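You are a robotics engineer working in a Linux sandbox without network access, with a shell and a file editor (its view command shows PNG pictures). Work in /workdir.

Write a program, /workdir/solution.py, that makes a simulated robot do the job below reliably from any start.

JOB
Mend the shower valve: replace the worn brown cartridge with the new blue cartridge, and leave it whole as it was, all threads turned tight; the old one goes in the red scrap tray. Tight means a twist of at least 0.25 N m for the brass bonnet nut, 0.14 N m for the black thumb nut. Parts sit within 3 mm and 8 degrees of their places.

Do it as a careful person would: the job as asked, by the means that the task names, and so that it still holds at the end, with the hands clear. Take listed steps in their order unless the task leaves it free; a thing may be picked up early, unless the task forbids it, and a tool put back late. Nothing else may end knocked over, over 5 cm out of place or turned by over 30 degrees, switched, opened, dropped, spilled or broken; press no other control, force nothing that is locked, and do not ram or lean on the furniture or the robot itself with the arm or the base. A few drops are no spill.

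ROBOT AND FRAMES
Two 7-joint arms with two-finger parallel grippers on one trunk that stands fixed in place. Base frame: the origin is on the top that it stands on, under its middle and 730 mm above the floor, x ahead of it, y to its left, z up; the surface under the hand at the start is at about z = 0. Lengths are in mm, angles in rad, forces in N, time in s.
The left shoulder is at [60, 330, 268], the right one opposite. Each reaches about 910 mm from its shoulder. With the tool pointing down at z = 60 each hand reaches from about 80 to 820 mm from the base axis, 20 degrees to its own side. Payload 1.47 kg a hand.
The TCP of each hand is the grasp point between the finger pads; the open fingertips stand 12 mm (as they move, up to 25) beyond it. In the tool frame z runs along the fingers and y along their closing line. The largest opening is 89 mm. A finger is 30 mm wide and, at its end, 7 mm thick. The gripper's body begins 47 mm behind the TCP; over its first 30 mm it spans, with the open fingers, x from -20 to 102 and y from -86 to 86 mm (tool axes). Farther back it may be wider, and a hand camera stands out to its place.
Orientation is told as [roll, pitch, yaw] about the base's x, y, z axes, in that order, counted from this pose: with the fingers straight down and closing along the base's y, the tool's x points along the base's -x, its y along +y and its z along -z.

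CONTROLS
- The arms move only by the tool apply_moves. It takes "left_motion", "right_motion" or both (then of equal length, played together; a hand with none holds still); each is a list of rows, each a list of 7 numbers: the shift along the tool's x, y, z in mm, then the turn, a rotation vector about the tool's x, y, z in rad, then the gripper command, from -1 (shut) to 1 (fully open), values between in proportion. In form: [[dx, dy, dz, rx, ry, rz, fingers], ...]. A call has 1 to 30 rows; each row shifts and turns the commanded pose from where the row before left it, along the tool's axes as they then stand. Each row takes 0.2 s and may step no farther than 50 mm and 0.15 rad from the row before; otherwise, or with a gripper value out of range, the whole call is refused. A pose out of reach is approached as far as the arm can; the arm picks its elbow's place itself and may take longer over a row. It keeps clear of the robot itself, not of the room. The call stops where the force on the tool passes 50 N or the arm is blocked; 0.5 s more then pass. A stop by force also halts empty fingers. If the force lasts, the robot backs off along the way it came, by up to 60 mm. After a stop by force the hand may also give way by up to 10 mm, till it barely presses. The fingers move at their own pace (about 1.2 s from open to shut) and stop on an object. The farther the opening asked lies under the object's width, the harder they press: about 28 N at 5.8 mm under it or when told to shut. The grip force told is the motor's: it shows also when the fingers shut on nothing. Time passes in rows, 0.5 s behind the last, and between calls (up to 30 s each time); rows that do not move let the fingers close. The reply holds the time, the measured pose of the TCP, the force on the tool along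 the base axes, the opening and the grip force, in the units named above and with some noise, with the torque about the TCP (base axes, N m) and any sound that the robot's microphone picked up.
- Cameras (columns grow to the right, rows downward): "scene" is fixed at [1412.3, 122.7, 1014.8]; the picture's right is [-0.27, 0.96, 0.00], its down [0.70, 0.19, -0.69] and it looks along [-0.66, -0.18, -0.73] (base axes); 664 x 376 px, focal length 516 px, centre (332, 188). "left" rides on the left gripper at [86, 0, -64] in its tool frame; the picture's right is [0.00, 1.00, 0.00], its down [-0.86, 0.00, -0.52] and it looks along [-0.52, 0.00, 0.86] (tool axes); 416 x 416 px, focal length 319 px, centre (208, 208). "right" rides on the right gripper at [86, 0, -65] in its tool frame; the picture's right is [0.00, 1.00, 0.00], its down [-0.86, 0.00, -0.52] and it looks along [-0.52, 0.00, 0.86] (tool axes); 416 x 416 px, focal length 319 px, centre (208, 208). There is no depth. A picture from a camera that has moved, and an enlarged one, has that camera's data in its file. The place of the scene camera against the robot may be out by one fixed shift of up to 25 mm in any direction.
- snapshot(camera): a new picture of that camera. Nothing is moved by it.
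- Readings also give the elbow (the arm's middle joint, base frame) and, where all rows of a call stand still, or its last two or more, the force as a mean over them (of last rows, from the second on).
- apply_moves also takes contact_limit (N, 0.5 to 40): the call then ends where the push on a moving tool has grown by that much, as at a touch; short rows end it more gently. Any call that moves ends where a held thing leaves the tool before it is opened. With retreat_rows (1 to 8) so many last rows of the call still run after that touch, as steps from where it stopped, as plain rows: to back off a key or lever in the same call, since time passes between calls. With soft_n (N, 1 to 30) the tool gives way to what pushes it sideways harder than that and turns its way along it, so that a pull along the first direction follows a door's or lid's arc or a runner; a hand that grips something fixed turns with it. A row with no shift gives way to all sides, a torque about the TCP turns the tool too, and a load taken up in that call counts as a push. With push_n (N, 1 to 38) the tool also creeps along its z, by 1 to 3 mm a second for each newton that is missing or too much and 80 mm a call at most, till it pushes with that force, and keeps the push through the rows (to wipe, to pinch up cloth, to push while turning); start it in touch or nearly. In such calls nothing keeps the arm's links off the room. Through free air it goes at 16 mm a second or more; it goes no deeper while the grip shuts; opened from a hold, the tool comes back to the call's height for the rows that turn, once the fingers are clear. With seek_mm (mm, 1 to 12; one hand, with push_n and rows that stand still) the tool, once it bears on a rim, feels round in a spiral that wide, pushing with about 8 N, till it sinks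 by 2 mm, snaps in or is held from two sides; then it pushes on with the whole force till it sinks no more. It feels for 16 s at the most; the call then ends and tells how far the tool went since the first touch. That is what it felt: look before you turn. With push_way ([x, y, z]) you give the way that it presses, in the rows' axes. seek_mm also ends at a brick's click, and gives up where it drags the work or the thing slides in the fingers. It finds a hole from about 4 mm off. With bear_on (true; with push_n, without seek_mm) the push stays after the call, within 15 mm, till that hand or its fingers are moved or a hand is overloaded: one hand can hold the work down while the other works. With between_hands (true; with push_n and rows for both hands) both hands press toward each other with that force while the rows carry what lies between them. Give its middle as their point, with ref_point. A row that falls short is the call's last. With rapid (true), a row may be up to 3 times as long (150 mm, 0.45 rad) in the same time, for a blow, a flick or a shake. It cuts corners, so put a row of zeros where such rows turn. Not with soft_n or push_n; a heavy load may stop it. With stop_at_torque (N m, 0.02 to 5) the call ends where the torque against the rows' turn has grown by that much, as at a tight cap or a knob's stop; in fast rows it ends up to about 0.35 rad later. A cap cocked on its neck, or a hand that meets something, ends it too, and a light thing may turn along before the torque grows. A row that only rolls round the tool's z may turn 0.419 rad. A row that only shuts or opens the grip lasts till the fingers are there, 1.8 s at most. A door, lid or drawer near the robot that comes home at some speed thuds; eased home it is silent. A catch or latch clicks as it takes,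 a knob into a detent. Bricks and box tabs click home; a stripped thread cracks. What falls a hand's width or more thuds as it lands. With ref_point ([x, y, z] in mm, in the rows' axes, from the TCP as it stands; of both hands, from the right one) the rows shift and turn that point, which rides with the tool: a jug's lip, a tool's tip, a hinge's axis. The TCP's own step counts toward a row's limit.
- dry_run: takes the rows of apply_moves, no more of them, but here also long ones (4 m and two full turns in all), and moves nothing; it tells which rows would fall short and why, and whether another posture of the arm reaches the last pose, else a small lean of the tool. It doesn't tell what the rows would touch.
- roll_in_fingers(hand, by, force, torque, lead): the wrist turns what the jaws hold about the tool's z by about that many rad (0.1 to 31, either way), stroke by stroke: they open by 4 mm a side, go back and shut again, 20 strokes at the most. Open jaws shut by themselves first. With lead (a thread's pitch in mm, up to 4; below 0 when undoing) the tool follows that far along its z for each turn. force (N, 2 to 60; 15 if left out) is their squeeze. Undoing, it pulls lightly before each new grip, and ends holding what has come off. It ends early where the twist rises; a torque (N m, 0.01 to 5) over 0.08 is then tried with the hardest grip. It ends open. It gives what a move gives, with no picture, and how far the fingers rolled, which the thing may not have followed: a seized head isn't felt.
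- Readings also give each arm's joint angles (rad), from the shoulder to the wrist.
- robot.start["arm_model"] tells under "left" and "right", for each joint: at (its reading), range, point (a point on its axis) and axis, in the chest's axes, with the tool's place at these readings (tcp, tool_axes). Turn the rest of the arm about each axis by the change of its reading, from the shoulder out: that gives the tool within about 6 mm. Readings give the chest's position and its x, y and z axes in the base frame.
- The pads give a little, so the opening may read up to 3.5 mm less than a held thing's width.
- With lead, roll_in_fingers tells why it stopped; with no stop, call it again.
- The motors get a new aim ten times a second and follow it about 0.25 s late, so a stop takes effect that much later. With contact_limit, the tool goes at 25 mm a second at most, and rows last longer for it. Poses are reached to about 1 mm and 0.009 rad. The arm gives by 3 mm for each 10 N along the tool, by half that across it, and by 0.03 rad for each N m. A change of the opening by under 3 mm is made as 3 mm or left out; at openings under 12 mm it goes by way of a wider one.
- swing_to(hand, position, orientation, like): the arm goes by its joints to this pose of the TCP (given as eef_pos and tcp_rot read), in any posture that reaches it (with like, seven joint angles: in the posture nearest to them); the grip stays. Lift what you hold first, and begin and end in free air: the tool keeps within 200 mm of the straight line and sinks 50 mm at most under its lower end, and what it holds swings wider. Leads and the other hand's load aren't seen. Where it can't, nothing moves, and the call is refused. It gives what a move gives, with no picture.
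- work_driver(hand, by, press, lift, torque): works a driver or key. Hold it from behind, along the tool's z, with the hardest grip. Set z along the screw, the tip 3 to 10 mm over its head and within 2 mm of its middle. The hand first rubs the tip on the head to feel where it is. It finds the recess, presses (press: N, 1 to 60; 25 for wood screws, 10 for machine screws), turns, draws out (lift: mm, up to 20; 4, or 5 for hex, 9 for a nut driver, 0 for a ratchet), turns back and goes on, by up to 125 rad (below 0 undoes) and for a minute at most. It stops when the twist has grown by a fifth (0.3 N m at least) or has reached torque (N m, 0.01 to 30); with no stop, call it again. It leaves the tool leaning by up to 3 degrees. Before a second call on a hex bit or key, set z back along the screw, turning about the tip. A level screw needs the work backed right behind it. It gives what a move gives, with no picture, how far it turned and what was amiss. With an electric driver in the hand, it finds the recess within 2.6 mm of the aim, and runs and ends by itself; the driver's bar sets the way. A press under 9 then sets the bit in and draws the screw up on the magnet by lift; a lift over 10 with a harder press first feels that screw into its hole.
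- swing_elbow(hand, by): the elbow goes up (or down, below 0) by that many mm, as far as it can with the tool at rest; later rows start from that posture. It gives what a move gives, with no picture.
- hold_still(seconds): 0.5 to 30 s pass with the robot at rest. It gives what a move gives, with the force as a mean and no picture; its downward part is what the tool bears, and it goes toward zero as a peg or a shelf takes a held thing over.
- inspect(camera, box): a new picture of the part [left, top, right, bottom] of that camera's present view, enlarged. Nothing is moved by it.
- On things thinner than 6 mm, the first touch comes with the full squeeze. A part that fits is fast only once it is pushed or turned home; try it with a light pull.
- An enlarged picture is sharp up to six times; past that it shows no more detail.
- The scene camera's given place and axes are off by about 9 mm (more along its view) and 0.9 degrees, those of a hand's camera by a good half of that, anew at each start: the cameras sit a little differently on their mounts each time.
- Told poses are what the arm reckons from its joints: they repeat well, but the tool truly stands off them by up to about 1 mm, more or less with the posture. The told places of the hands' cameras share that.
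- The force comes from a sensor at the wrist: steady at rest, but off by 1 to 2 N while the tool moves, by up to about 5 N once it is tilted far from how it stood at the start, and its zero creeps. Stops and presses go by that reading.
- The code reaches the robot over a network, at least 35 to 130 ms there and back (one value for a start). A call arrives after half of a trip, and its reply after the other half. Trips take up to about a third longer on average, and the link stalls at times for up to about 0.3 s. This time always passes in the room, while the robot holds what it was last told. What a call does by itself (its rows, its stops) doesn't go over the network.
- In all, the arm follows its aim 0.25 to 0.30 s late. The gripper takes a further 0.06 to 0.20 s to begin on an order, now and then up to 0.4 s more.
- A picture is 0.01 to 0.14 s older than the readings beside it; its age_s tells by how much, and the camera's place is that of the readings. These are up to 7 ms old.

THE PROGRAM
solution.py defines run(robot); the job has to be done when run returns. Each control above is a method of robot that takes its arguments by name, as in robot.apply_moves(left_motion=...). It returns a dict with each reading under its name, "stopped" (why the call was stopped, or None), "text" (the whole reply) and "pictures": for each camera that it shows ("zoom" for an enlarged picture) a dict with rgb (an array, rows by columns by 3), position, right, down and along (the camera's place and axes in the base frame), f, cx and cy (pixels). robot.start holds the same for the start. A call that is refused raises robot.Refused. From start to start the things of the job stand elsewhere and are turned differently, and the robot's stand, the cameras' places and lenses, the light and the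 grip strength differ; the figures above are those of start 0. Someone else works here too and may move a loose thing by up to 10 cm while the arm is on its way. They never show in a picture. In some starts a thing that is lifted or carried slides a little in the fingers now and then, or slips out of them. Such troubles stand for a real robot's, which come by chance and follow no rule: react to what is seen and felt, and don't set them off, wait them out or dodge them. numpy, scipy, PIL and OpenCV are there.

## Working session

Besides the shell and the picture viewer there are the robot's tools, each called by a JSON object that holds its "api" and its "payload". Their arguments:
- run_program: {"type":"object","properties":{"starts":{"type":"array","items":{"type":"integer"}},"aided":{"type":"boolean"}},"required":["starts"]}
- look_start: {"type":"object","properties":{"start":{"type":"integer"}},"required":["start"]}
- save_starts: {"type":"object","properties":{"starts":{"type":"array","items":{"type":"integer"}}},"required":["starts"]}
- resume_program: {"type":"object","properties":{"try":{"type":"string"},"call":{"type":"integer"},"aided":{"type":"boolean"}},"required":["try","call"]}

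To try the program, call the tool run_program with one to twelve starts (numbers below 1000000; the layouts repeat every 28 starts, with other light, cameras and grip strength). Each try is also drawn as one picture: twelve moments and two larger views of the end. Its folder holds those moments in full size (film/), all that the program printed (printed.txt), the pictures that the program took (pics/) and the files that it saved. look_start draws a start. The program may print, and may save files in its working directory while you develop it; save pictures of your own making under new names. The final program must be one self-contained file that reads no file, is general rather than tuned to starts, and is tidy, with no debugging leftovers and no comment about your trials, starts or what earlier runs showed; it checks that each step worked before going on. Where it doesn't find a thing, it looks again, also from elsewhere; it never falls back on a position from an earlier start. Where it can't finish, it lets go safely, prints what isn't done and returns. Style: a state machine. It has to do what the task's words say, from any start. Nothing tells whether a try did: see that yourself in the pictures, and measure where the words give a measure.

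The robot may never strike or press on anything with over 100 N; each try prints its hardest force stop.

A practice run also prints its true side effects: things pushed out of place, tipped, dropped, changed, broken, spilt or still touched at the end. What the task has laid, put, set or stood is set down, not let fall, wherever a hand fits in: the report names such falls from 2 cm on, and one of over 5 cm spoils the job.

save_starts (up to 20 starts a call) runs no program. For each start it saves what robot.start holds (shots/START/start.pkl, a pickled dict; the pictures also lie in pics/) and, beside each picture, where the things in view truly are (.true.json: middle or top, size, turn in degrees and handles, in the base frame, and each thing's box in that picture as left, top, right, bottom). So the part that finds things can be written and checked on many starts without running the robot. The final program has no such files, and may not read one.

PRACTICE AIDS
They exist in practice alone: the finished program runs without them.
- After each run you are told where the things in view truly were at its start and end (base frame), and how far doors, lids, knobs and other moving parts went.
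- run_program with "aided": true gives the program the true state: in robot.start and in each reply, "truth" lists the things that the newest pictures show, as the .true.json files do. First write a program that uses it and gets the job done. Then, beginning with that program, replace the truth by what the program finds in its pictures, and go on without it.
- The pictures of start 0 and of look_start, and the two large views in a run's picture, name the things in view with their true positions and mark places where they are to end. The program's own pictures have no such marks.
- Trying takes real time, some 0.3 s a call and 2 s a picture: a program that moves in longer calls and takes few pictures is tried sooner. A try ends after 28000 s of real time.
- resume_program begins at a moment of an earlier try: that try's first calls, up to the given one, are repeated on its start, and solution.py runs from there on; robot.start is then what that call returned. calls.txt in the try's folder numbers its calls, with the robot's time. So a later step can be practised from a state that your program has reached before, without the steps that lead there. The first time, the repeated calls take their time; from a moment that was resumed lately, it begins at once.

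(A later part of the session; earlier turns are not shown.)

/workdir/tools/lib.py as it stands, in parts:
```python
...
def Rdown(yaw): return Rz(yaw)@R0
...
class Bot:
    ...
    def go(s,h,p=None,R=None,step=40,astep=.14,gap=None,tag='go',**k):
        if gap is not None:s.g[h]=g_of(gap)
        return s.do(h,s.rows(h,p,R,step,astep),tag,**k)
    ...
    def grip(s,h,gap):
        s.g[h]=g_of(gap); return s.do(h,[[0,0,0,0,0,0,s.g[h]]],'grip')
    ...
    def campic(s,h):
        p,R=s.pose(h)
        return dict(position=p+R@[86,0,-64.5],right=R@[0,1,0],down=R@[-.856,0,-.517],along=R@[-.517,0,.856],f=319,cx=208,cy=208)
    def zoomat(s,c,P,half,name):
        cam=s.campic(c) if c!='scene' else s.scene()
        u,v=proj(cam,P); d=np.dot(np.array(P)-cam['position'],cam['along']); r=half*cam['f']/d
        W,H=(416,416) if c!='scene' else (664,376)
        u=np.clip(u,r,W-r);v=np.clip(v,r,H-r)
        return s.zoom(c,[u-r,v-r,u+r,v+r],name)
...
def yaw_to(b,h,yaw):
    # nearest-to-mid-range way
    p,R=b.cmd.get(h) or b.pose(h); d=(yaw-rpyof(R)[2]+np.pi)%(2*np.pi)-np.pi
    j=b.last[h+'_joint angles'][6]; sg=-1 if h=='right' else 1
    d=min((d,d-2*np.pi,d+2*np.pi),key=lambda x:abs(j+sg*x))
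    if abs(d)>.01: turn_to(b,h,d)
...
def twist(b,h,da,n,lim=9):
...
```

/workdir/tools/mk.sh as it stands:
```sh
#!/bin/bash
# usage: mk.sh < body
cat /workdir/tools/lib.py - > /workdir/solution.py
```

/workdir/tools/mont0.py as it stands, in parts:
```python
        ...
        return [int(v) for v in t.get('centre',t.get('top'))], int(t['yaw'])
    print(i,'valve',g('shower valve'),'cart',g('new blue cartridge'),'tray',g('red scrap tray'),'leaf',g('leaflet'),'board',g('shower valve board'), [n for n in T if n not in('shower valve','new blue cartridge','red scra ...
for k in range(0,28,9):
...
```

View /workdir/out/b.png

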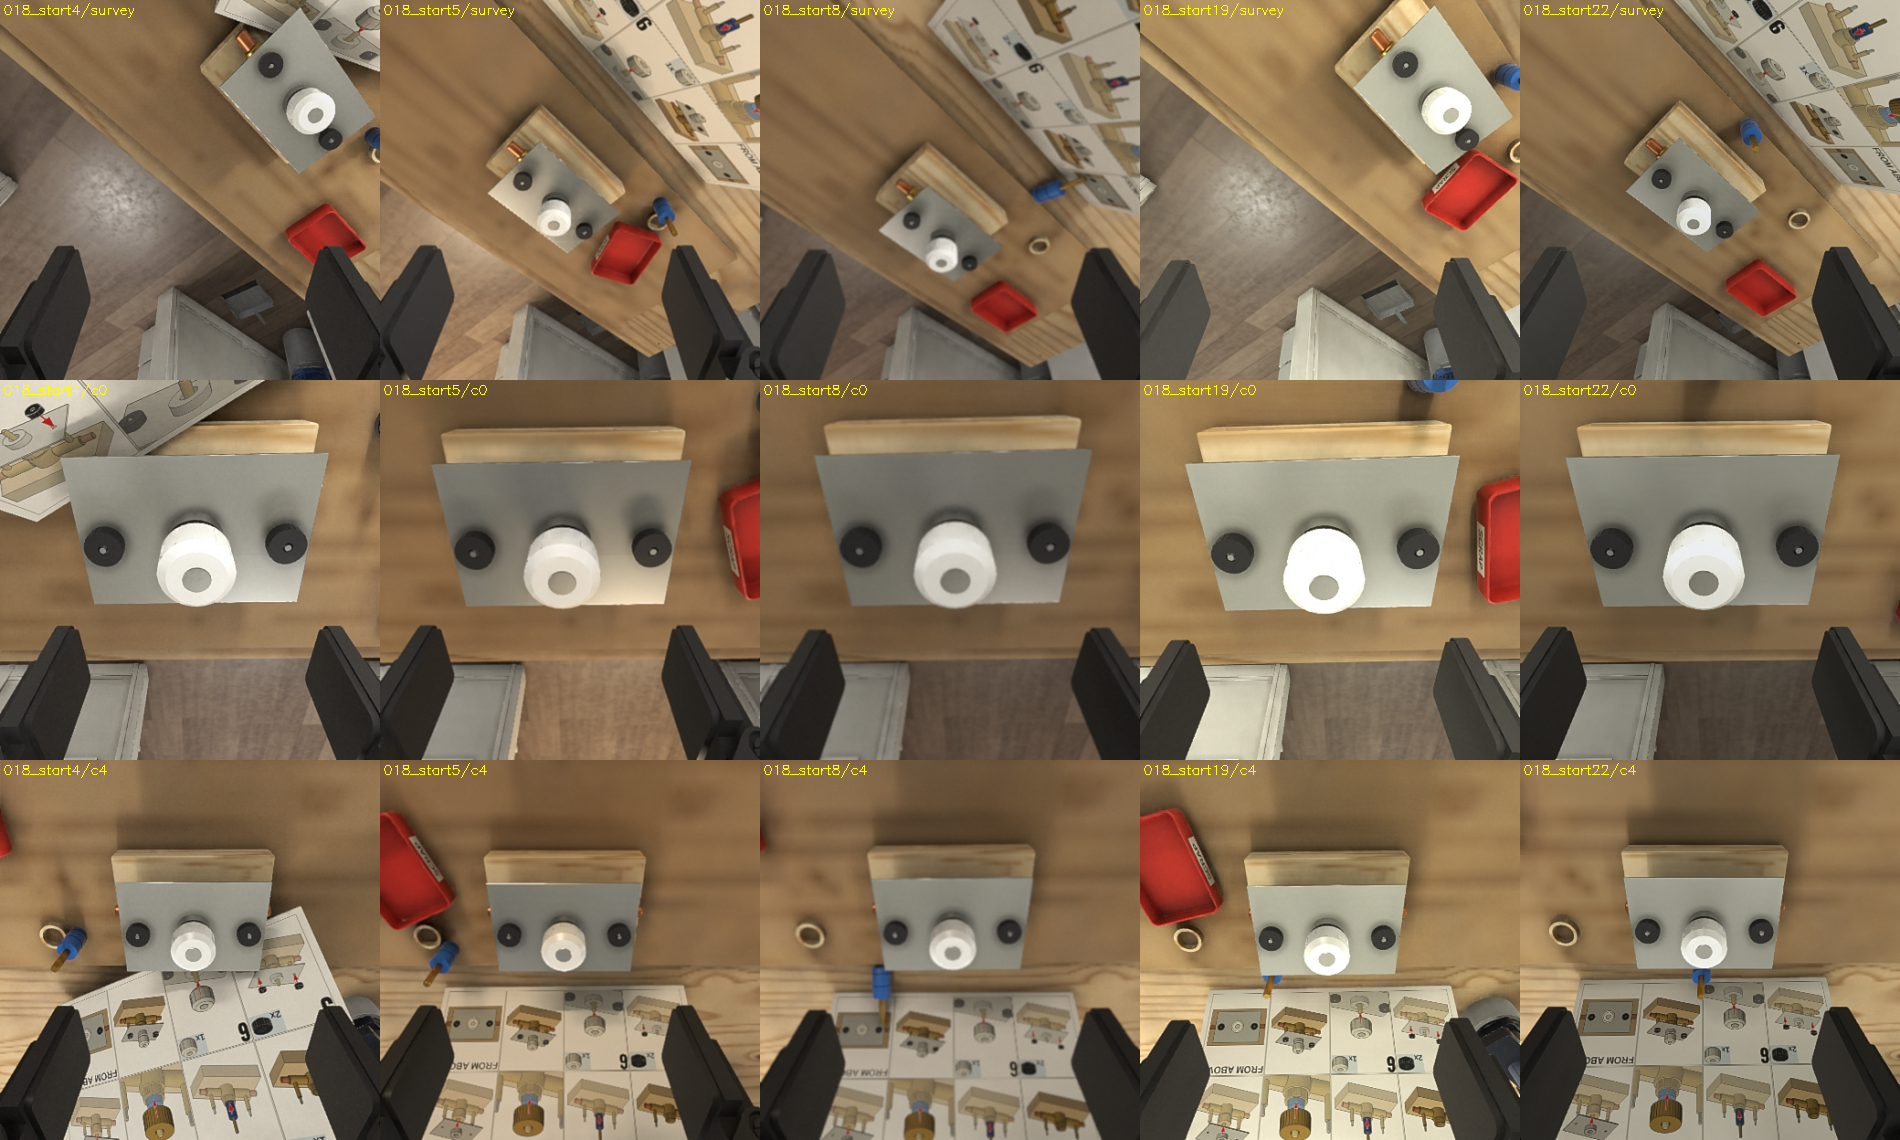

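```bash
cd /workdir; mkdir -p src; cat > src/10_geom.py <<'E'
# ---------------------------------------------------------------- geometry

X, Y, Z = np.eye(3)
DOWN = np.diag([-1.0, 1.0, -1.0])       # tool axes at roll = pitch = yaw = 0


def vec(*values):
    return np.array(values, float)


def unit(v):
    return v / (np.linalg.norm(v, axis=-1, keepdims=True) + 1e-12)


def norm(v):
    return float(np.linalg.norm(v))


def rot(axis_angle):
    return Rotation.from_rotvec(axis_angle).as_matrix()


def rotvec(R):
    return Rotation.from_matrix(R).as_rotvec()


def wrap(angle):
    return (angle + np.pi) % (2 * np.pi) - np.pi


def bearing(v):
    return float(np.arctan2(v[1], v[0]))


def heading(angle):
    return vec(np.cos(angle), np.sin(angle), 0)


def flat(v):
    return vec(v[0], v[1], 0)


def angle_between(a, b):
    return float(np.arctan2(norm(np.cross(a, b)), np.dot(a, b)))


def swing(a, b):
    """The least rotation that takes direction a to direction b."""
    axis = np.cross(a, b)
    if norm(axis) < 1e-9:
        axis = np.cross(a, X if abs(a[0]) < 0.9 else Y)
    return rot(unit(axis) * angle_between(a, b))


def upright(camera_side):
    """Tool axes with the fingers straight down and the camera toward that bearing."""
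    return rot(Z * (camera_side + np.pi)) @ DOWN


class Pose:
    """A place and three axes. Calling it maps its own points to the outer frame."""

    def __init__(self, p, R=None):
        self.p = np.array(p, float)
        self.R = np.eye(3) if R is None else np.array(R, float)

    def __call__(self, points):
        return np.asarray(points, float) @ self.R.T + self.p

    def __mul__(self, other):
        return Pose(self(other.p), self.R @ other.R)

    def local(self, points):
        return (np.asarray(points, float) - self.p) @ self.R

    def inverse(self):
        return Pose(-self.p @ self.R, self.R.T)

    def shifted(self, shift):
        return Pose(self.p + shift, self.R)

    def nudged(self, twist):
        """Shifted by twist[:3] and turned about its own place by twist[3:]."""
        return Pose(self.p + twist[:3], rot(twist[3:]) @ self.R)

    def turned(self, R, about):
        return Pose(about + R @ (self.p - about), R @ self.R)

    @property
    def axis(self):
        return self.R[:, 2]

    @property
    def tilt(self):
        return angle_between(self.axis, Z)


E
cat > src/00_head.py <<'E'
import cv2
import numpy as np
from scipy.optimize import least_squares
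from scipy.spatial.transform import Rotation

E
cat > src/20_shape.py <<'E'
# ---------------------------------------------------------------- shapes

class Shape:
    """A rigid thing as the camera sees it: round walls, boxes, rims and straight edges.

    walls: (x, y, low z, high z, low radius, high radius, bore radius)
    boxes: (low corner, high corner); they only hide what lies behind them
    rims:  (x, y, z, radius)
    lines: (one end, other end)
    """

    def __init__(self, walls=(), boxes=(), rims=(), lines=()):
        self.walls, self.boxes = list(walls), [(vec(*a), vec(*b)) for a, b in boxes]
        self.rims, self.lines = list(rims), [(vec(*a), vec(*b)) for a, b in lines]

    def __add__(self, other):
        return Shape(self.walls + other.walls, self.boxes + other.boxes,
                     self.rims + other.rims, self.lines + other.lines)

    def at(self, x, y, z):
        d = vec(x, y, z)
        return Shape([(w[0] + x, w[1] + y, w[2] + z, w[3] + z, *w[4:]) for w in self.walls],
                     [(a + d, b + d) for a, b in self.boxes],
                     [(r[0] + x, r[1] + y, r[2] + z, r[3]) for r in self.rims],
                     [(a + d, b + d) for a, b in self.lines])

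    def contains(self, points, grown=0.0):
        x, y, z = np.moveaxis(points, -1, 0)
        inside = np.zeros(x.shape, bool)
        for cx, cy, z0, z1, r0, r1, bore in self.walls:
            r = np.hypot(x - cx, y - cy)
            outer = r0 + (r1 - r0) * np.clip((z - z0) / (z1 - z0), 0, 1)
            inside |= ((z > z0 - grown) & (z < z1 + grown) & (r < outer + grown)
                       & (r > bore - grown if bore else True))
        for low, high in self.boxes:
            inside |= ((points > low - grown) & (points < high + grown)).all(-1)
        return inside

    def hides(self, points, eye, grown=0.0):
        """Which points cannot be seen from the eye because this shape is in the way."""
        steps = np.r_[0.6:6:0.6, 6:40:1.5, 40:130:4.0][:, None]
        rays = points[:, None] + steps * unit(eye - points)[:, None]
        return self.contains(rays, grown).any(1)

    def outline(self, eye, spacing):
        """Points on the edges that the eye sees, and the edges' directions there."""
        points, ways, lines = [], [], list(self.lines)
        for x, y, z, r in self.rims:
            a = np.linspace(0, 2 * np.pi, max(12, int(2 * np.pi * r / spacing)), endpoint=False)
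            points.append(np.c_[x + r * np.cos(a), y + r * np.sin(a), z + 0 * a])
            ways.append(np.c_[-np.sin(a), np.cos(a), 0 * a])
        for x, y, z0, z1, r0, r1, _ in self.walls:
            to_eye = eye - (x, y, z0)
            cosine = (r0 + (r1 - r0) / (z1 - z0) * to_eye[2]) / (norm(to_eye[:2]) + 1e-9)
            for side in (-1, 1) if abs(cosine) < 1 else ():
                out = heading(bearing(to_eye) + side * np.arccos(cosine))
                lines.append((vec(x, y, z0) + r0 * out, vec(x, y, z1) + r1 * out))
        for a, b in lines:
            count = max(1, int(norm(b - a) / spacing))
            points.append(a + np.outer((np.arange(count) + 0.5) / count, b - a))
            ways.append(np.tile(unit(b - a), (count, 1)))
        points, ways = np.vstack(points), np.vstack(ways)
        seen = ~self.hides(points, eye, -0.15)
        return points[seen], ways[seen]


def turned_part(*walls, rims=()):
    """A round part from its walls (low z, high z, low radius, high radius, bore radius)."""
    edges = {(z, r) for z0, z1, r0, r1, _ in walls for z, r in ((z0, r0), (z1, r1))}
    return Shape([(0, 0, *w) for w in walls], rims=[(0, 0, *e) for e in sorted(edges | set(rims))])


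def rectangle(half_x, half_y, z):
    corners = [(half_x * a, half_y * b, z) for a, b in ((1, 1), (-1, 1), (-1, -1), (1, -1))]
    return list(zip(corners, corners[1:] + corners[:1]))


def finger_reach(gap):
    """How far the fingertips stand beyond the TCP at this opening."""
    return float(np.interp(gap, [0, 10, 25, 35, 50, 70, 89], [24.8, 25.4, 25.3, 24.9, 23.3, 18.8, 12.5]))


def finger_shape(gap):
    """The fingers and their links in the tool frame."""
    tip, boxes = finger_reach(gap), []
    for side in (-1, 1):
        for half, y0, y1, z0, z1 in ((15, 0, 7, -38, 0), (10, 6, 12, -38, -7), (15, 4, 21, -52, -33),
                                     (15, 6, 36, -75, -46)):
            y = sorted((side * (gap / 2 + y0), side * (gap / 2 + y1)))
            boxes.append(((-half, y[0], tip + z0), (half, y[1], tip + z1)))
    return Shape(boxes=boxes)


E
cat > src/30_view.py <<'E'
# ---------------------------------------------------------------- pictures

class View:
    """One picture with its camera. `mount` is how the camera truly sits against its told pose."""

    def __init__(self, picture, mount=None, tool=None, gap=None):
        self.rgb = np.asarray(picture["rgb"])
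        axes = np.array([picture[k] for k in ("right", "down", "along")], float).T
        self.told = Pose(picture["position"], rot(rotvec(axes)))
        self.f, self.centre = picture["f"], vec(picture["cx"], picture["cy"]) - 0.5
        self.tool, self.gap = tool, gap
        self.tones = cv2.GaussianBlur(np.sqrt(self.rgb.astype(np.float32) + 4) * 16, (0, 0), 0.8)
        self.set_mount(mount or Pose((0, 0, 0)))

    def set_mount(self, mount):
        self.camera = self.told * mount

    def pixel(self, points, camera=None):
        q = (camera or self.camera).local(points)
        return self.centre + self.f * q[..., :2] / np.maximum(q[..., 2:], 1.0)

    def ray(self, pixels):
        q = (np.asarray(pixels, float) - self.centre) / self.f
        return np.concatenate([q, np.ones_like(q[..., :1])], -1) @ self.camera.R.T

    def at_height(self, pixels, z):
        ray = self.ray(pixels)
        return self.camera.p + ray * (z - self.camera.p[2]) / np.minimum(ray[..., 2:], -1e-3)

    def scale(self, point):
        """Pixels per mm at that point."""
        return self.f / max(self.camera.local(point)[2], 1.0)

    def within(self, pixels, margin=1):
        height, width = self.rgb.shape[:2]
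        return ((pixels >= margin) & (pixels <= (width - 1 - margin, height - 1 - margin))).all(-1)

    def shows(self, points, margin=1):
        """Which points are in the picture and not behind the fingers."""
        points = np.atleast_2d(points)
        seen = self.within(self.pixel(points), margin)
        if self.tool is not None:
            eye, points = self.tool.local(self.camera.p), self.tool.local(points)
            reach = np.linalg.norm(points - eye, axis=1, keepdims=True)
            near = eye + (points - eye) * np.minimum(1, 150 / reach)
            seen &= ~finger_shape(self.gap).hides(near, eye, 0.8)
        return seen

    @staticmethod
    def sample(image, pixels):
        grid = np.ascontiguousarray(pixels.reshape(-1, 2), np.float32)
        grid = np.vstack([grid, np.zeros((-len(grid) % 256, 2), np.float32)]).reshape(-1, 256, 2)
        values = cv2.remap(image, grid, None, cv2.INTER_LINEAR, borderMode=cv2.BORDER_REPLICATE)
        values = values.reshape(grid.size // 2, -1)[:pixels.size // 2]
        return values.reshape(pixels.shape[:-1] + image.shape[2:])

    def edges_of(self, shape, pose, spacing=4.0):
        """The shape's edge points in sight (own frame), their pixels and the edges' normals."""
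        points, ways = shape.outline(pose.local(self.camera.p), spacing / self.scale(pose.p))
        seen = self.shows(pose(points), 2)
        points, ways = points[seen], ways[seen]
        pixels = self.pixel(pose(points))
        along = unit(self.pixel(pose(points + 0.1 * ways)) - pixels)
        return points, pixels, along[:, ::-1] * (1, -1)

    def match(self, shape, pose, window):
        """Looks for each edge point within `window` pixels across its edge.

        Gives the points, the normals, where along the normal the edge was found, and how
        clear it is (0 to 1).
        """
        points, pixels, normals = self.edges_of(shape, pose)
        if not len(points):
            return points, normals, np.zeros(0), np.zeros(0)
        offsets = np.arange(-window - 1.5, window + 1.6, 0.5)
        across = pixels[:, None] + offsets[:, None] * normals[:, None]
        along = normals[:, None, ::-1] * (1, -1)
        profile = sum(self.sample(self.tones, across + k * along) for k in (-1, 0, 1)) / 3
        slope = np.sqrt(((profile[:, 2:] - profile[:, :-2]) ** 2).mean(-1))
        left, middle, right = slope[:, :-2], slope[:, 1:-1], slope[:, 2:]
        offsets = offsets[2:-2]
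        merit = np.sqrt(middle) * ((middle >= left) & (middle >= right)) / (1 + (offsets / window) ** 2)
        row, best = np.arange(len(points)), merit.argmax(1)
        a, b, c = left[row, best], middle[row, best], right[row, best]
        found = offsets[best] + 0.25 * np.clip((a - c) / np.minimum(a - 2 * b + c, -1e-6), -1, 1)
        clear = np.where(merit[row, best] > 0, b ** 2 / (b ** 2 + 9), 0)
        return points, normals, (normals * pixels).sum(1) + found, clear


SLIDE = np.eye(6)[:2]                   # ways in which a fit may move a shape
SLIDE_AND_TURN = np.eye(6)[[0, 1, 5]]
SHIFT = np.eye(6)[:3]
ANY_WAY = np.eye(6)


def edge_misses(view, edges, pose, camera=None):
    points, normals, found, clear = edges
    return clear * ((normals * view.pixel(pose(points), camera)).sum(1) - found)


def agreement(shape, pose, views):
    """The share of the shape's edges that the pictures show where the pose puts them."""
    good, count = 0.0, 0
    for view in views:
        points, normals, found, clear = view.match(shape, pose, 3)
        miss = (normals * view.pixel(pose(points))).sum(1) - found
        good += (clear / (1 + (miss / 1.2) ** 4)).sum()
        count += len(points)
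    return good / max(count, 20)


def fit(shape, pose, views, ways=SLIDE, windows=(6, 3, 2)):
    """Moves the pose in the given ways till the shape's edges lie on those in the pictures."""
    steps = np.where(np.abs(ways[:, 3:]).sum(1) > 0, 0.03, 1.0)
    for window in windows:
        edges = [view.match(shape, pose, window) for view in views]

        def misses(x):
            moved = pose.nudged((x * steps) @ ways)
            return np.concatenate([edge_misses(v, e, moved) for v, e in zip(views, edges)] + [0.3 * x])

        x = least_squares(misses, np.zeros(len(ways)), loss="cauchy", f_scale=0.25 * window,
                          max_nfev=12).x
        pose = pose.nudged((x * steps) @ ways)
    return pose


def fit_mount(shape, pose, views, mount, windows):
    """Fits the shape's place on its level and the camera's true seat to several pictures."""
    steps = vec(1, 1, 0.01, 1, 1, 1, 0.005, 0.005, 0.005)
    for window in windows:
        edges = [view.match(shape, pose, window) for view in views]

        def unpack(x):
            x = x * steps
            return pose.nudged(x[:3] @ SLIDE_AND_TURN), mount.nudged(x[3:])

        def misses(x):
            moved, seat = unpack(x)
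            return np.concatenate([edge_misses(v, e, moved, v.told * seat)
                                   for v, e in zip(views, edges)] + [0.1 * x])

        pose, mount = unpack(least_squares(misses, np.zeros(9), loss="cauchy", f_scale=0.25 * window,
                                           max_nfev=15).x)
        for view in views:
            view.set_mount(mount)
    return pose, mount


E
cat > tools/dev.py <<'E'
import glob,pickle,sys,time
_src=''.join(open(f).read() for f in sorted(glob.glob('/workdir/src/*.py')))
exec(compile(_src,'sol','exec'))
np.set_printoptions(precision=2,suppress=True,linewidth=200)
def load(f,mount=None,hand=True):
    q=pickle.load(open(f,'rb')); s=q['state']
    tool=Pose(s['right_eef_pos'],Rotation.from_euler('xyz',s['right_tcp_rot']).as_matrix()@DOWN) if hand else None
    v=View(q,mount,tool,s['right_finger_gap']); v.truth=q.get('truth'); v.name=f; return v
def draw(view,items,k=2,box=None):
    im=cv2.resize(view.rgb[:,:,::-1],None,fx=k,fy=k,interpolation=cv2.INTER_CUBIC)
    for sh,po in items:
        _,px,_=view.edges_of(sh,po)
        for u in px: cv2.circle(im,tuple(int(round(16*((x+.5)*k-.5))) for x in u),12,(0,255,0),-1,cv2.LINE_AA,4)
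    return im
def crop(view,items,P,half,size=400):
    c=view.pixel(P); r=half*view.scale(P); k=size/(2*r)
    M=np.array([[k,0,size/2-k*c[0]],[0,k,size/2-k*c[1]]])
    im=cv2.warpAffine(np.ascontiguousarray(view.rgb[:,:,::-1]),M,(size,size),flags=cv2.INTER_CUBIC)
    for sh,po in items:
        _,px,_=view.edges_of(sh,po,max(1.5,7/k))
        for u in px: cv2.circle(im,tuple(int(round(16*x)) for x in M@[*u,1]),14,(0,255,0),-1,cv2.LINE_AA,4)
    return im
def sheet(ims,cols,f='/workdir/out/b.png'):
    ims=list(ims)
    while len(ims)%cols: ims.append(np.zeros_like(ims[0]))
    cv2.imwrite(f,np.vstack([np.hstack(ims[i:i+cols]) for i in range(0,len(ims),cols)]))
E
cat > tools/t1.py <<'E'
from dev import *
PL=Shape(boxes=[((-80,-55,118),(80,55,121))],lines=rectangle(80,55,121))
NUT=turned_part((5,14,12.5,12.5,0))
KN=turned_part((0,27,22,22,0),(27,33,22,17,0),rims=[(33,8)])
A=PL+NUT.at(60,0,121)+NUT.at(-60,0,121)+KN.at(0,0,139)
VP={4:(381.8,35.4),5:(523.3,-106.1),8:(594,-106.1),19:(381.8,35.4),22:(523.3,-106.1)}
ims=[];M={}
for s in VP:
    vs=[load(f'/workdir/runs/018_start{s}/c{i}.pkl') for i in range(6)]
    t=time.time()
    po,m=fit_mount(A,Pose((*VP[s],0),rot(Z*np.pi/4)),vs,Pose((0,0,0)),(20,14,8,4,2,2))
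    print(s,po.p,np.degrees(bearing(po.R[:,0])),m.p,np.degrees(rotvec(m.R)),[round(agreement(A,po,[v]),2) for v in vs],time.time()-t)
    print('   per view',[ (fit(A,po,[v],SLIDE_AND_TURN,(2,)).p-po.p)[:2] for v in vs])
    M[s]=(po.p,po.R,m.p,m.R)
    if s in(5,8): ims+=[crop(v,[(A,po)],po((0,0,135)),95,620) for v in (vs[0],vs[1],vs[5])]
pickle.dump(M,open('/workdir/out/mounts.pkl','wb'))
sheet(ims,3)
E
cd tools; python3 t1.py
```

```text
4 [382.96  35.25   0.  ] 45.10638447924151 [-2.67  1.99 -5.92] [ 0.15 -0.18  0.05] [np.float64(0.76), np.float64(0.8), np.float64(0.79), np.float64(0.76), np.float64(0.83), np.float64(0.83)] 0.43665027618408203
   per view [array([-0.07,  0.17]), array([ 0.1 , -0.05]), array([-0.21,  0.06]), array([ 0.23, -0.32]), array([-0.  ,  0.03]), array([-0.09,  0.11])]
5 [ 522.64 -106.94    0.  ] 45.16627051931115 [ 5.09  1.69 -9.9 ] [ 0.33  0.07 -0.18] [np.float64(0.72), np.float64(0.77), np.float64(0.72), np.float64(0.76), np.float64(0.77), np.float64(0.78)] 0.451521635055542
   per view [array([-0.22,  0.17]), array([ 0.07, -0.13]), array([-0.05, -0.04]), array([ 0.14, -0.01]), array([ 0.09, -0.1 ]), array([-0.23,  0.26])]
8 [ 593.15 -104.64    0.  ] 44.94906647236739 [-2.56  0.89  1.17] [-0.38 -0.16  0.55] [np.float64(0.66), np.float64(0.73), np.float64(0.73), np.float64(0.73), np.float64(0.74), np.float64(0.77)] 0.3910243511199951
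   per view [array([-0.13,  0.34]), array([-0.07, -0.16]), array([-0.05,  0.04]), array([ 0.1, -0.2]), array([-0.13,  0.39]), array([ 0.05, -0.11])]
19 [380.28  37.56   0.  ] 45.0360546587459 [ 4.56 -1.96 -1.12] [-0.02 -0.32  0.64] [np.float64(0.72), np.float64(0.79), np.float64(0.83), np.float64(0.8), np.float64(0.86), np.float64(0.81)] 0.3980731964111328
   per view [array([-0.1 ,  0.06]), array([-0.02, -0.2 ]), array([0.15, 0.12]), array([-0.11, -0.15]), array([-0.04,  0.06]), array([-0.15,  0.14])]
22 [ 524.51 -106.25    0.  ] 45.06512942130335 [ 3.51  2.34 -0.21] [ 0.03  0.26 -0.  ] [np.float64(0.76), np.float64(0.81), np.float64(0.83), np.float64(0.8), np.float64(0.86), np.float64(0.83)] 0.40659117698669434
   per view [array([0.04, 0.08]), array([-0.17, -0.01]), array([ 0.11, -0.17]), array([0.05, 0.04]), array([0.06, 0.09]), array([-0.13,  0.08])]
```

View /workdir/out/b.png

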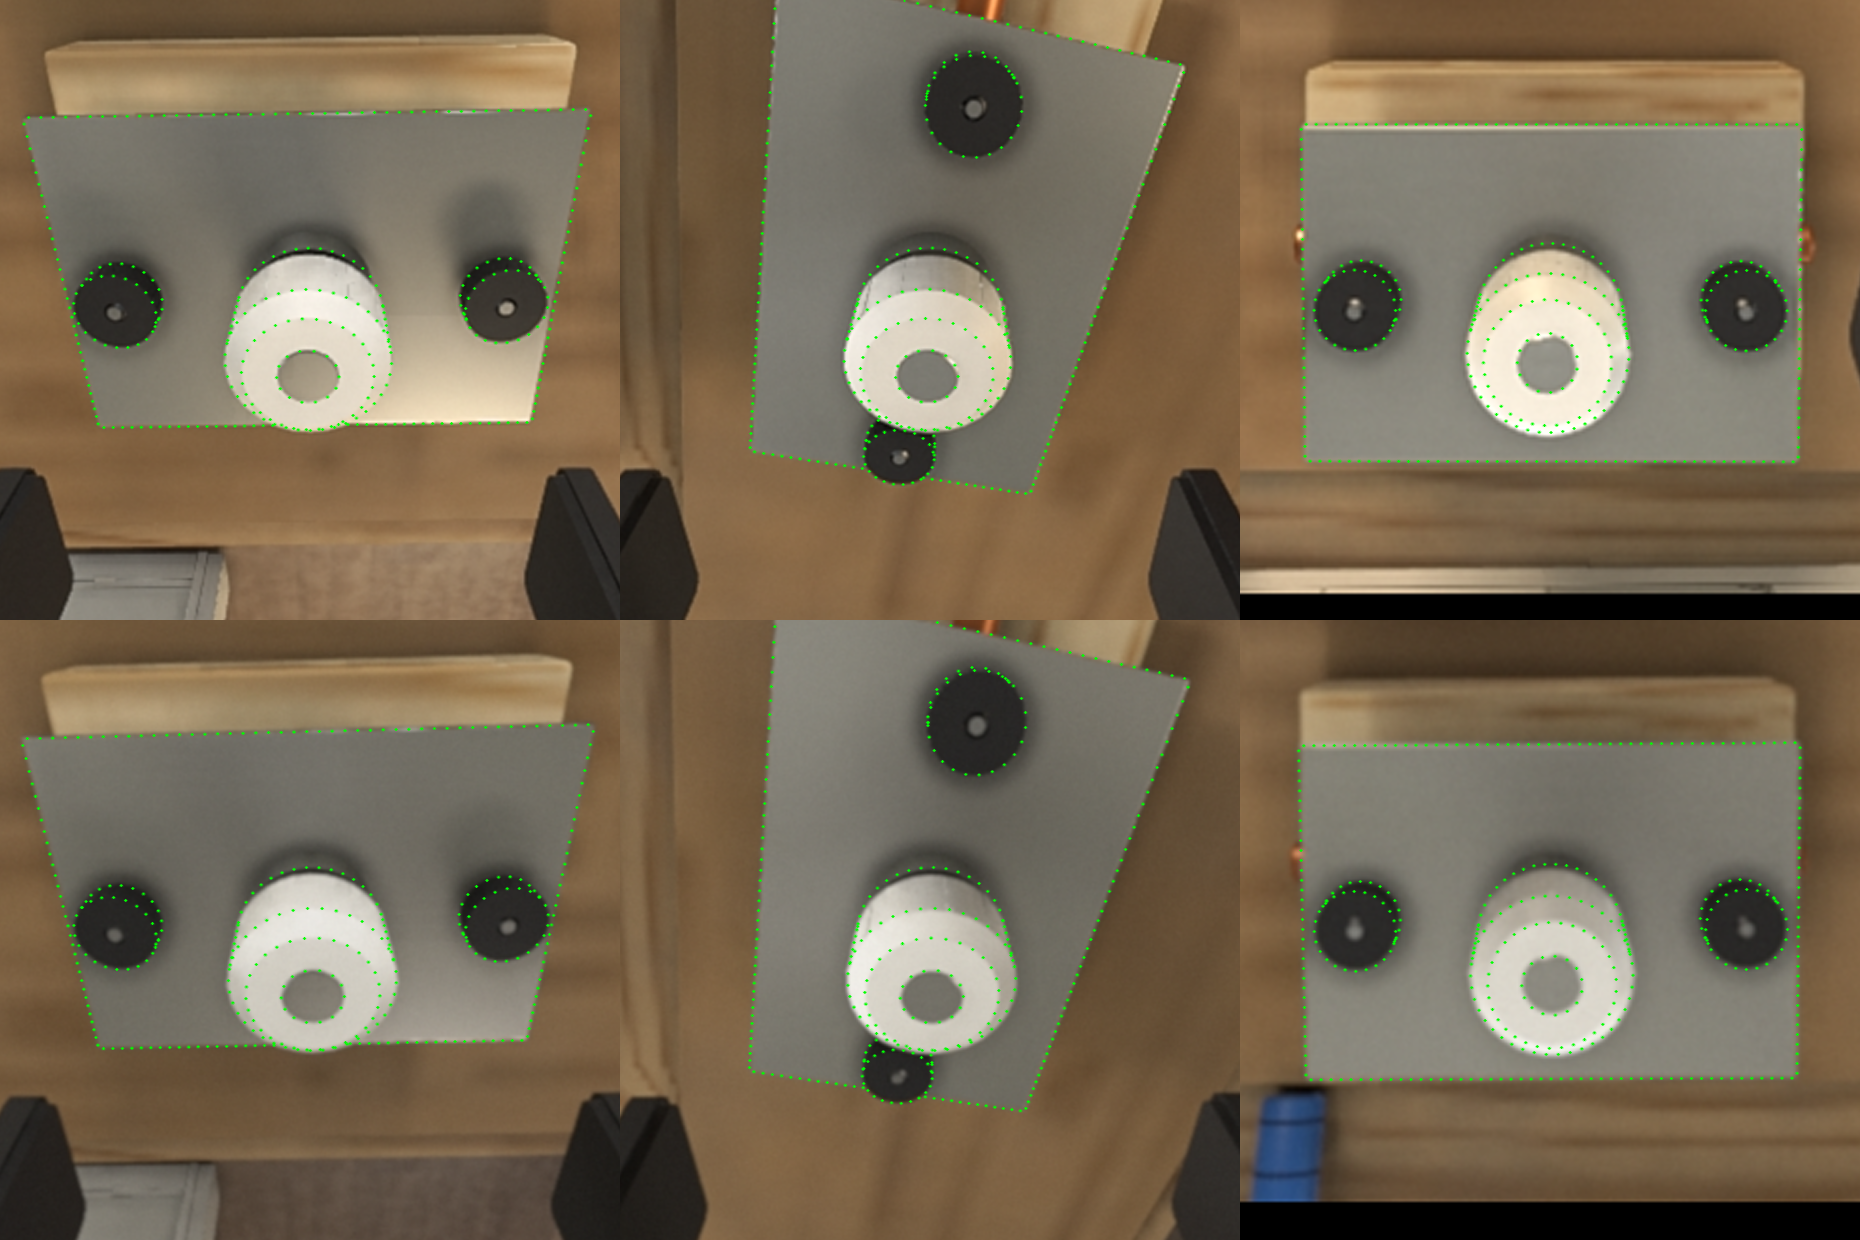

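```bash
cd /workdir; cat > tools/t2.py <<'E'
from dev import *
M=pickle.load(open('/workdir/out/mounts.pkl','rb'))
PL=Shape(boxes=[((-80,-55,118),(80,55,121))],lines=rectangle(80,55,121))
NUT=turned_part((5,14,12.5,12.5,0))
KN=turned_part((1.5,27,22,22,0),(27,33,22,17,0),rims=[(33,8)])
A=PL+NUT.at(60,0,121)+NUT.at(-60,0,121)+KN.at(0,0,139)
VP={4:(381.8,35.4),5:(523.3,-106.1),8:(594,-106.1),19:(381.8,35.4),22:(523.3,-106.1)}
for s in VP:
    po=Pose(*M[s][:2]); m=Pose(*M[s][2:])
    vs=[load(f'/workdir/runs/018_start{s}/c{i}.pkl',m) for i in range(6)]
    E=[v.match(A,po,2) for v in vs]
    for mode in (0,1,2):
        st=vec(1,1,.01,1,1,1,.005,.005,.005,.005*(mode>0),.005*(mode>0),1*(mode>1))
        def mis(x):
            y=x*st; p=po.nudged(y[:3]@SLIDE_AND_TURN).shifted(Z*y[11]); mm=m.nudged(y[3:9]); T=rot([y[9],y[10],0])
            return np.concatenate([edge_misses(v,e,p,(v.told*mm).turned(T,v.tool.p)) for v,e in zip(vs,E)]+[.1*x])
        r=least_squares(mis,np.zeros(12),loss='cauchy',f_scale=.5); y=r.x*st
        print(s,mode,round(r.cost,1),'off truth',po.p[:2]+y[:2]-VP[s],'mount',m.p+y[3:6],np.degrees(y[6:9]),'tilt',np.degrees(y[9:11]),'z',y[11].round(2))
E
cd tools; python3 t2.py; cd ..; tools/mk.sh <<'E'
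def run(robot):
    b=Bot(robot);h='right'; b.show=lambda *a:None
    V=np.array([518.3,-107.7,0])
    P=lambda u,v,z:V+u*U+v*W+z*Z
    R=Rdown(np.radians(135))
    b.go(h,P(0,0,250),R)
    b.go(h,P(0,-150,250),R); b.go(h,P(20,-190,110),R); b.go(h,P(20,-190,70),R,step=2,contact_limit=4); b.grip(h,89)
    b.go(h,P(20,-190,200),R)
    def views(name,Q,half,dz,yaws):
        b.go(h,np.r_[Q[:2],210],None)
        for i,y in enumerate(yaws):
            yaw_to(b,h,np.radians(y)); Rr=Rdown(np.radians(y)); b.go(h,Q+[0,0,dz],Rr)
            b.zoomat(h,Q,half,f'{name}{i}')
        b.go(h,np.r_[Q[:2],210],None)
    views('v',P(0,0,100),100,100,(135,225,-45)); 
    views('knob',np.array([396,-233,29.]),35,75,(135,-45))
    views('nut',np.array([504,-340,19.]),22,60,(135,-45))
    views('bon',np.array([574,-270,25.]),40,100,(135,-45))
    views('plate',np.array([339,-346,20.]),95,130,(135,-45))
    views('old',np.array([667,-228,60.]),60,100,(135,-45))
    views('new',np.array([592,84,60.]),60,100,(135,225))
    views('tray',np.array([709,27,30.]),85,100,(135,225))
    for n,Q,r in (('snut',[504,-340,19],20),('sknob',[396,-233,29],30),('sbon',[574,-270,25],30)): b.zoomat('scene',Q,r,n)
E
```

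```text
4 0 118.2 off truth [ 1.15 -0.16] mount [-2.67  2.06 -5.9 ] [ 0.01  0.   -0.01] tilt [0. 0.] z 0.0
4 1 115.6 off truth [ 1.45 -0.12] mount [-2.91  1.83 -5.9 ] [-0.05  0.08 -0.03] tilt [ 0.02 -0.15] z 0.0
4 2 114.1 off truth [ 1.45 -0.1 ] mount [-2.92  1.39 -5.39] [-0.09  0.08 -0.03] tilt [ 0.04 -0.15] z -0.66
5 0 125.6 off truth [-0.66 -0.84] mount [ 5.08  1.76 -9.9 ] [ 0.01  0.   -0.  ] tilt [0. 0.] z 0.0
5 1 124.6 off truth [-0.52 -0.97] mount [ 5.09  1.54 -9.91] [-0.05 -0.   -0.01] tilt [-0.07 -0.08] z 0.0
5 2 116.9 off truth [-0.53 -0.9 ] mount [ 5.    0.46 -8.73] [-0.14  0.03 -0.01] tilt [-0.02 -0.06] z -1.51
8 0 135.0 off truth [-0.85  1.46] mount [-2.57  0.93  1.16] [ 0.01 -0.    0.  ] tilt [0. 0.] z 0.0
8 1 129.6 off truth [-0.87  0.97] mount [-2.17  0.73  1.09] [-0.06 -0.12  0.03] tilt [-0.24  0.01] z 0.0
8 2 128.7 off truth [-0.88  0.96] mount [-2.17  1.17  0.58] [-0.02 -0.12  0.03] tilt [-0.25  0.01] z 0.64
19 0 115.8 off truth [-1.54  2.16] mount [ 4.53 -1.88 -1.1 ] [ 0.01  0.01 -0.  ] tilt [0. 0.] z 0.0
19 1 114.5 off truth [-1.48  1.94] mount [ 4.66 -2.12 -1.1 ] [-0.06 -0.03  0.  ] tilt [-0.11 -0.03] z 0.0
19 2 111.7 off truth [-1.46  1.94] mount [ 4.63 -2.75 -0.45] [-0.12 -0.02 -0.  ] tilt [-0.11 -0.04] z -0.85
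22 0 102.7 off truth [ 1.21 -0.15] mount [ 3.51  2.36 -0.21] [ 0. -0.  0.] tilt [0. 0.] z 0.0
22 1 102.3 off truth [ 1.11 -0.16] mount [ 3.59  2.44 -0.2 ] [ 0.03 -0.03  0.01] tilt [-0.01  0.05] z 0.0
22 2 100.7 off truth [ 1.12 -0.16] mount [3.59 2.02 0.28] [-0.01 -0.03  0.01] tilt [-0.    0.05] z -0.61
```

{"api": "resume_program", "payload": {"try": "011_start5", "call": 244}}

```text
start 5: the program ran to its end; ended at 565 s after 76 calls; force stops 0; side effects: none; picture: runs/019_start5/film.png
truly, at the start (base frame, mm): new blue cartridge middle [592.0, 84.0, 60.0], turned -175.0 degrees; white shower knob middle [523.0, -106.0, 155.0], turned 45.0 degrees; nickel cover plate middle [523.0, -106.0, 127.0], turned 45.0 degrees; black thumb nut middle [481.0, -148.0, 128.0], turned 45.0 degrees; black thumb nut middle [566.0, -64.0, 128.0], turned 45.0 degrees; red scrap tray top [709.0, 27.0, 16.0], turned -21.0 degrees; leaflet middle [337.0, 84.0, 133.0], turned 46.0 degrees; shower valve middle [523.0, -106.0, 74.0], turned 45.0 degrees; shower valve board middle [559.0, -141.0, 12.0], turned 45.0 degrees
truly, at the end (base frame, mm): new blue cartridge middle [592.0, 84.0, 60.0], turned -175.0 degrees; white shower knob middle [396.0, -233.0, 29.0], turned 45.0 degrees; brass bonnet nut middle [574.0, -270.0, 25.0], turned -61.0 degrees; black thumb nut middle [452.0, -289.0, 19.0], turned -112.0 degrees; black thumb nut middle [504.0, -340.0, 19.0], turned 34.0 degrees; worn brown cartridge middle [666.0, -228.0, 60.0], turned 45.0 degrees; red scrap tray top [709.0, 27.0, 16.0], turned -21.0 degrees; red scrap tray middle [709.0, 27.0, 27.0], turned -21.0 degrees; shower valve middle [518.0, -108.0, 74.0], turned 45.0 degrees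; shower valve board middle [559.0, -141.0, 12.0], turned 45.0 degrees; leaflet middle [337.0, 84.0, 133.0], turned 46.0 degrees
```

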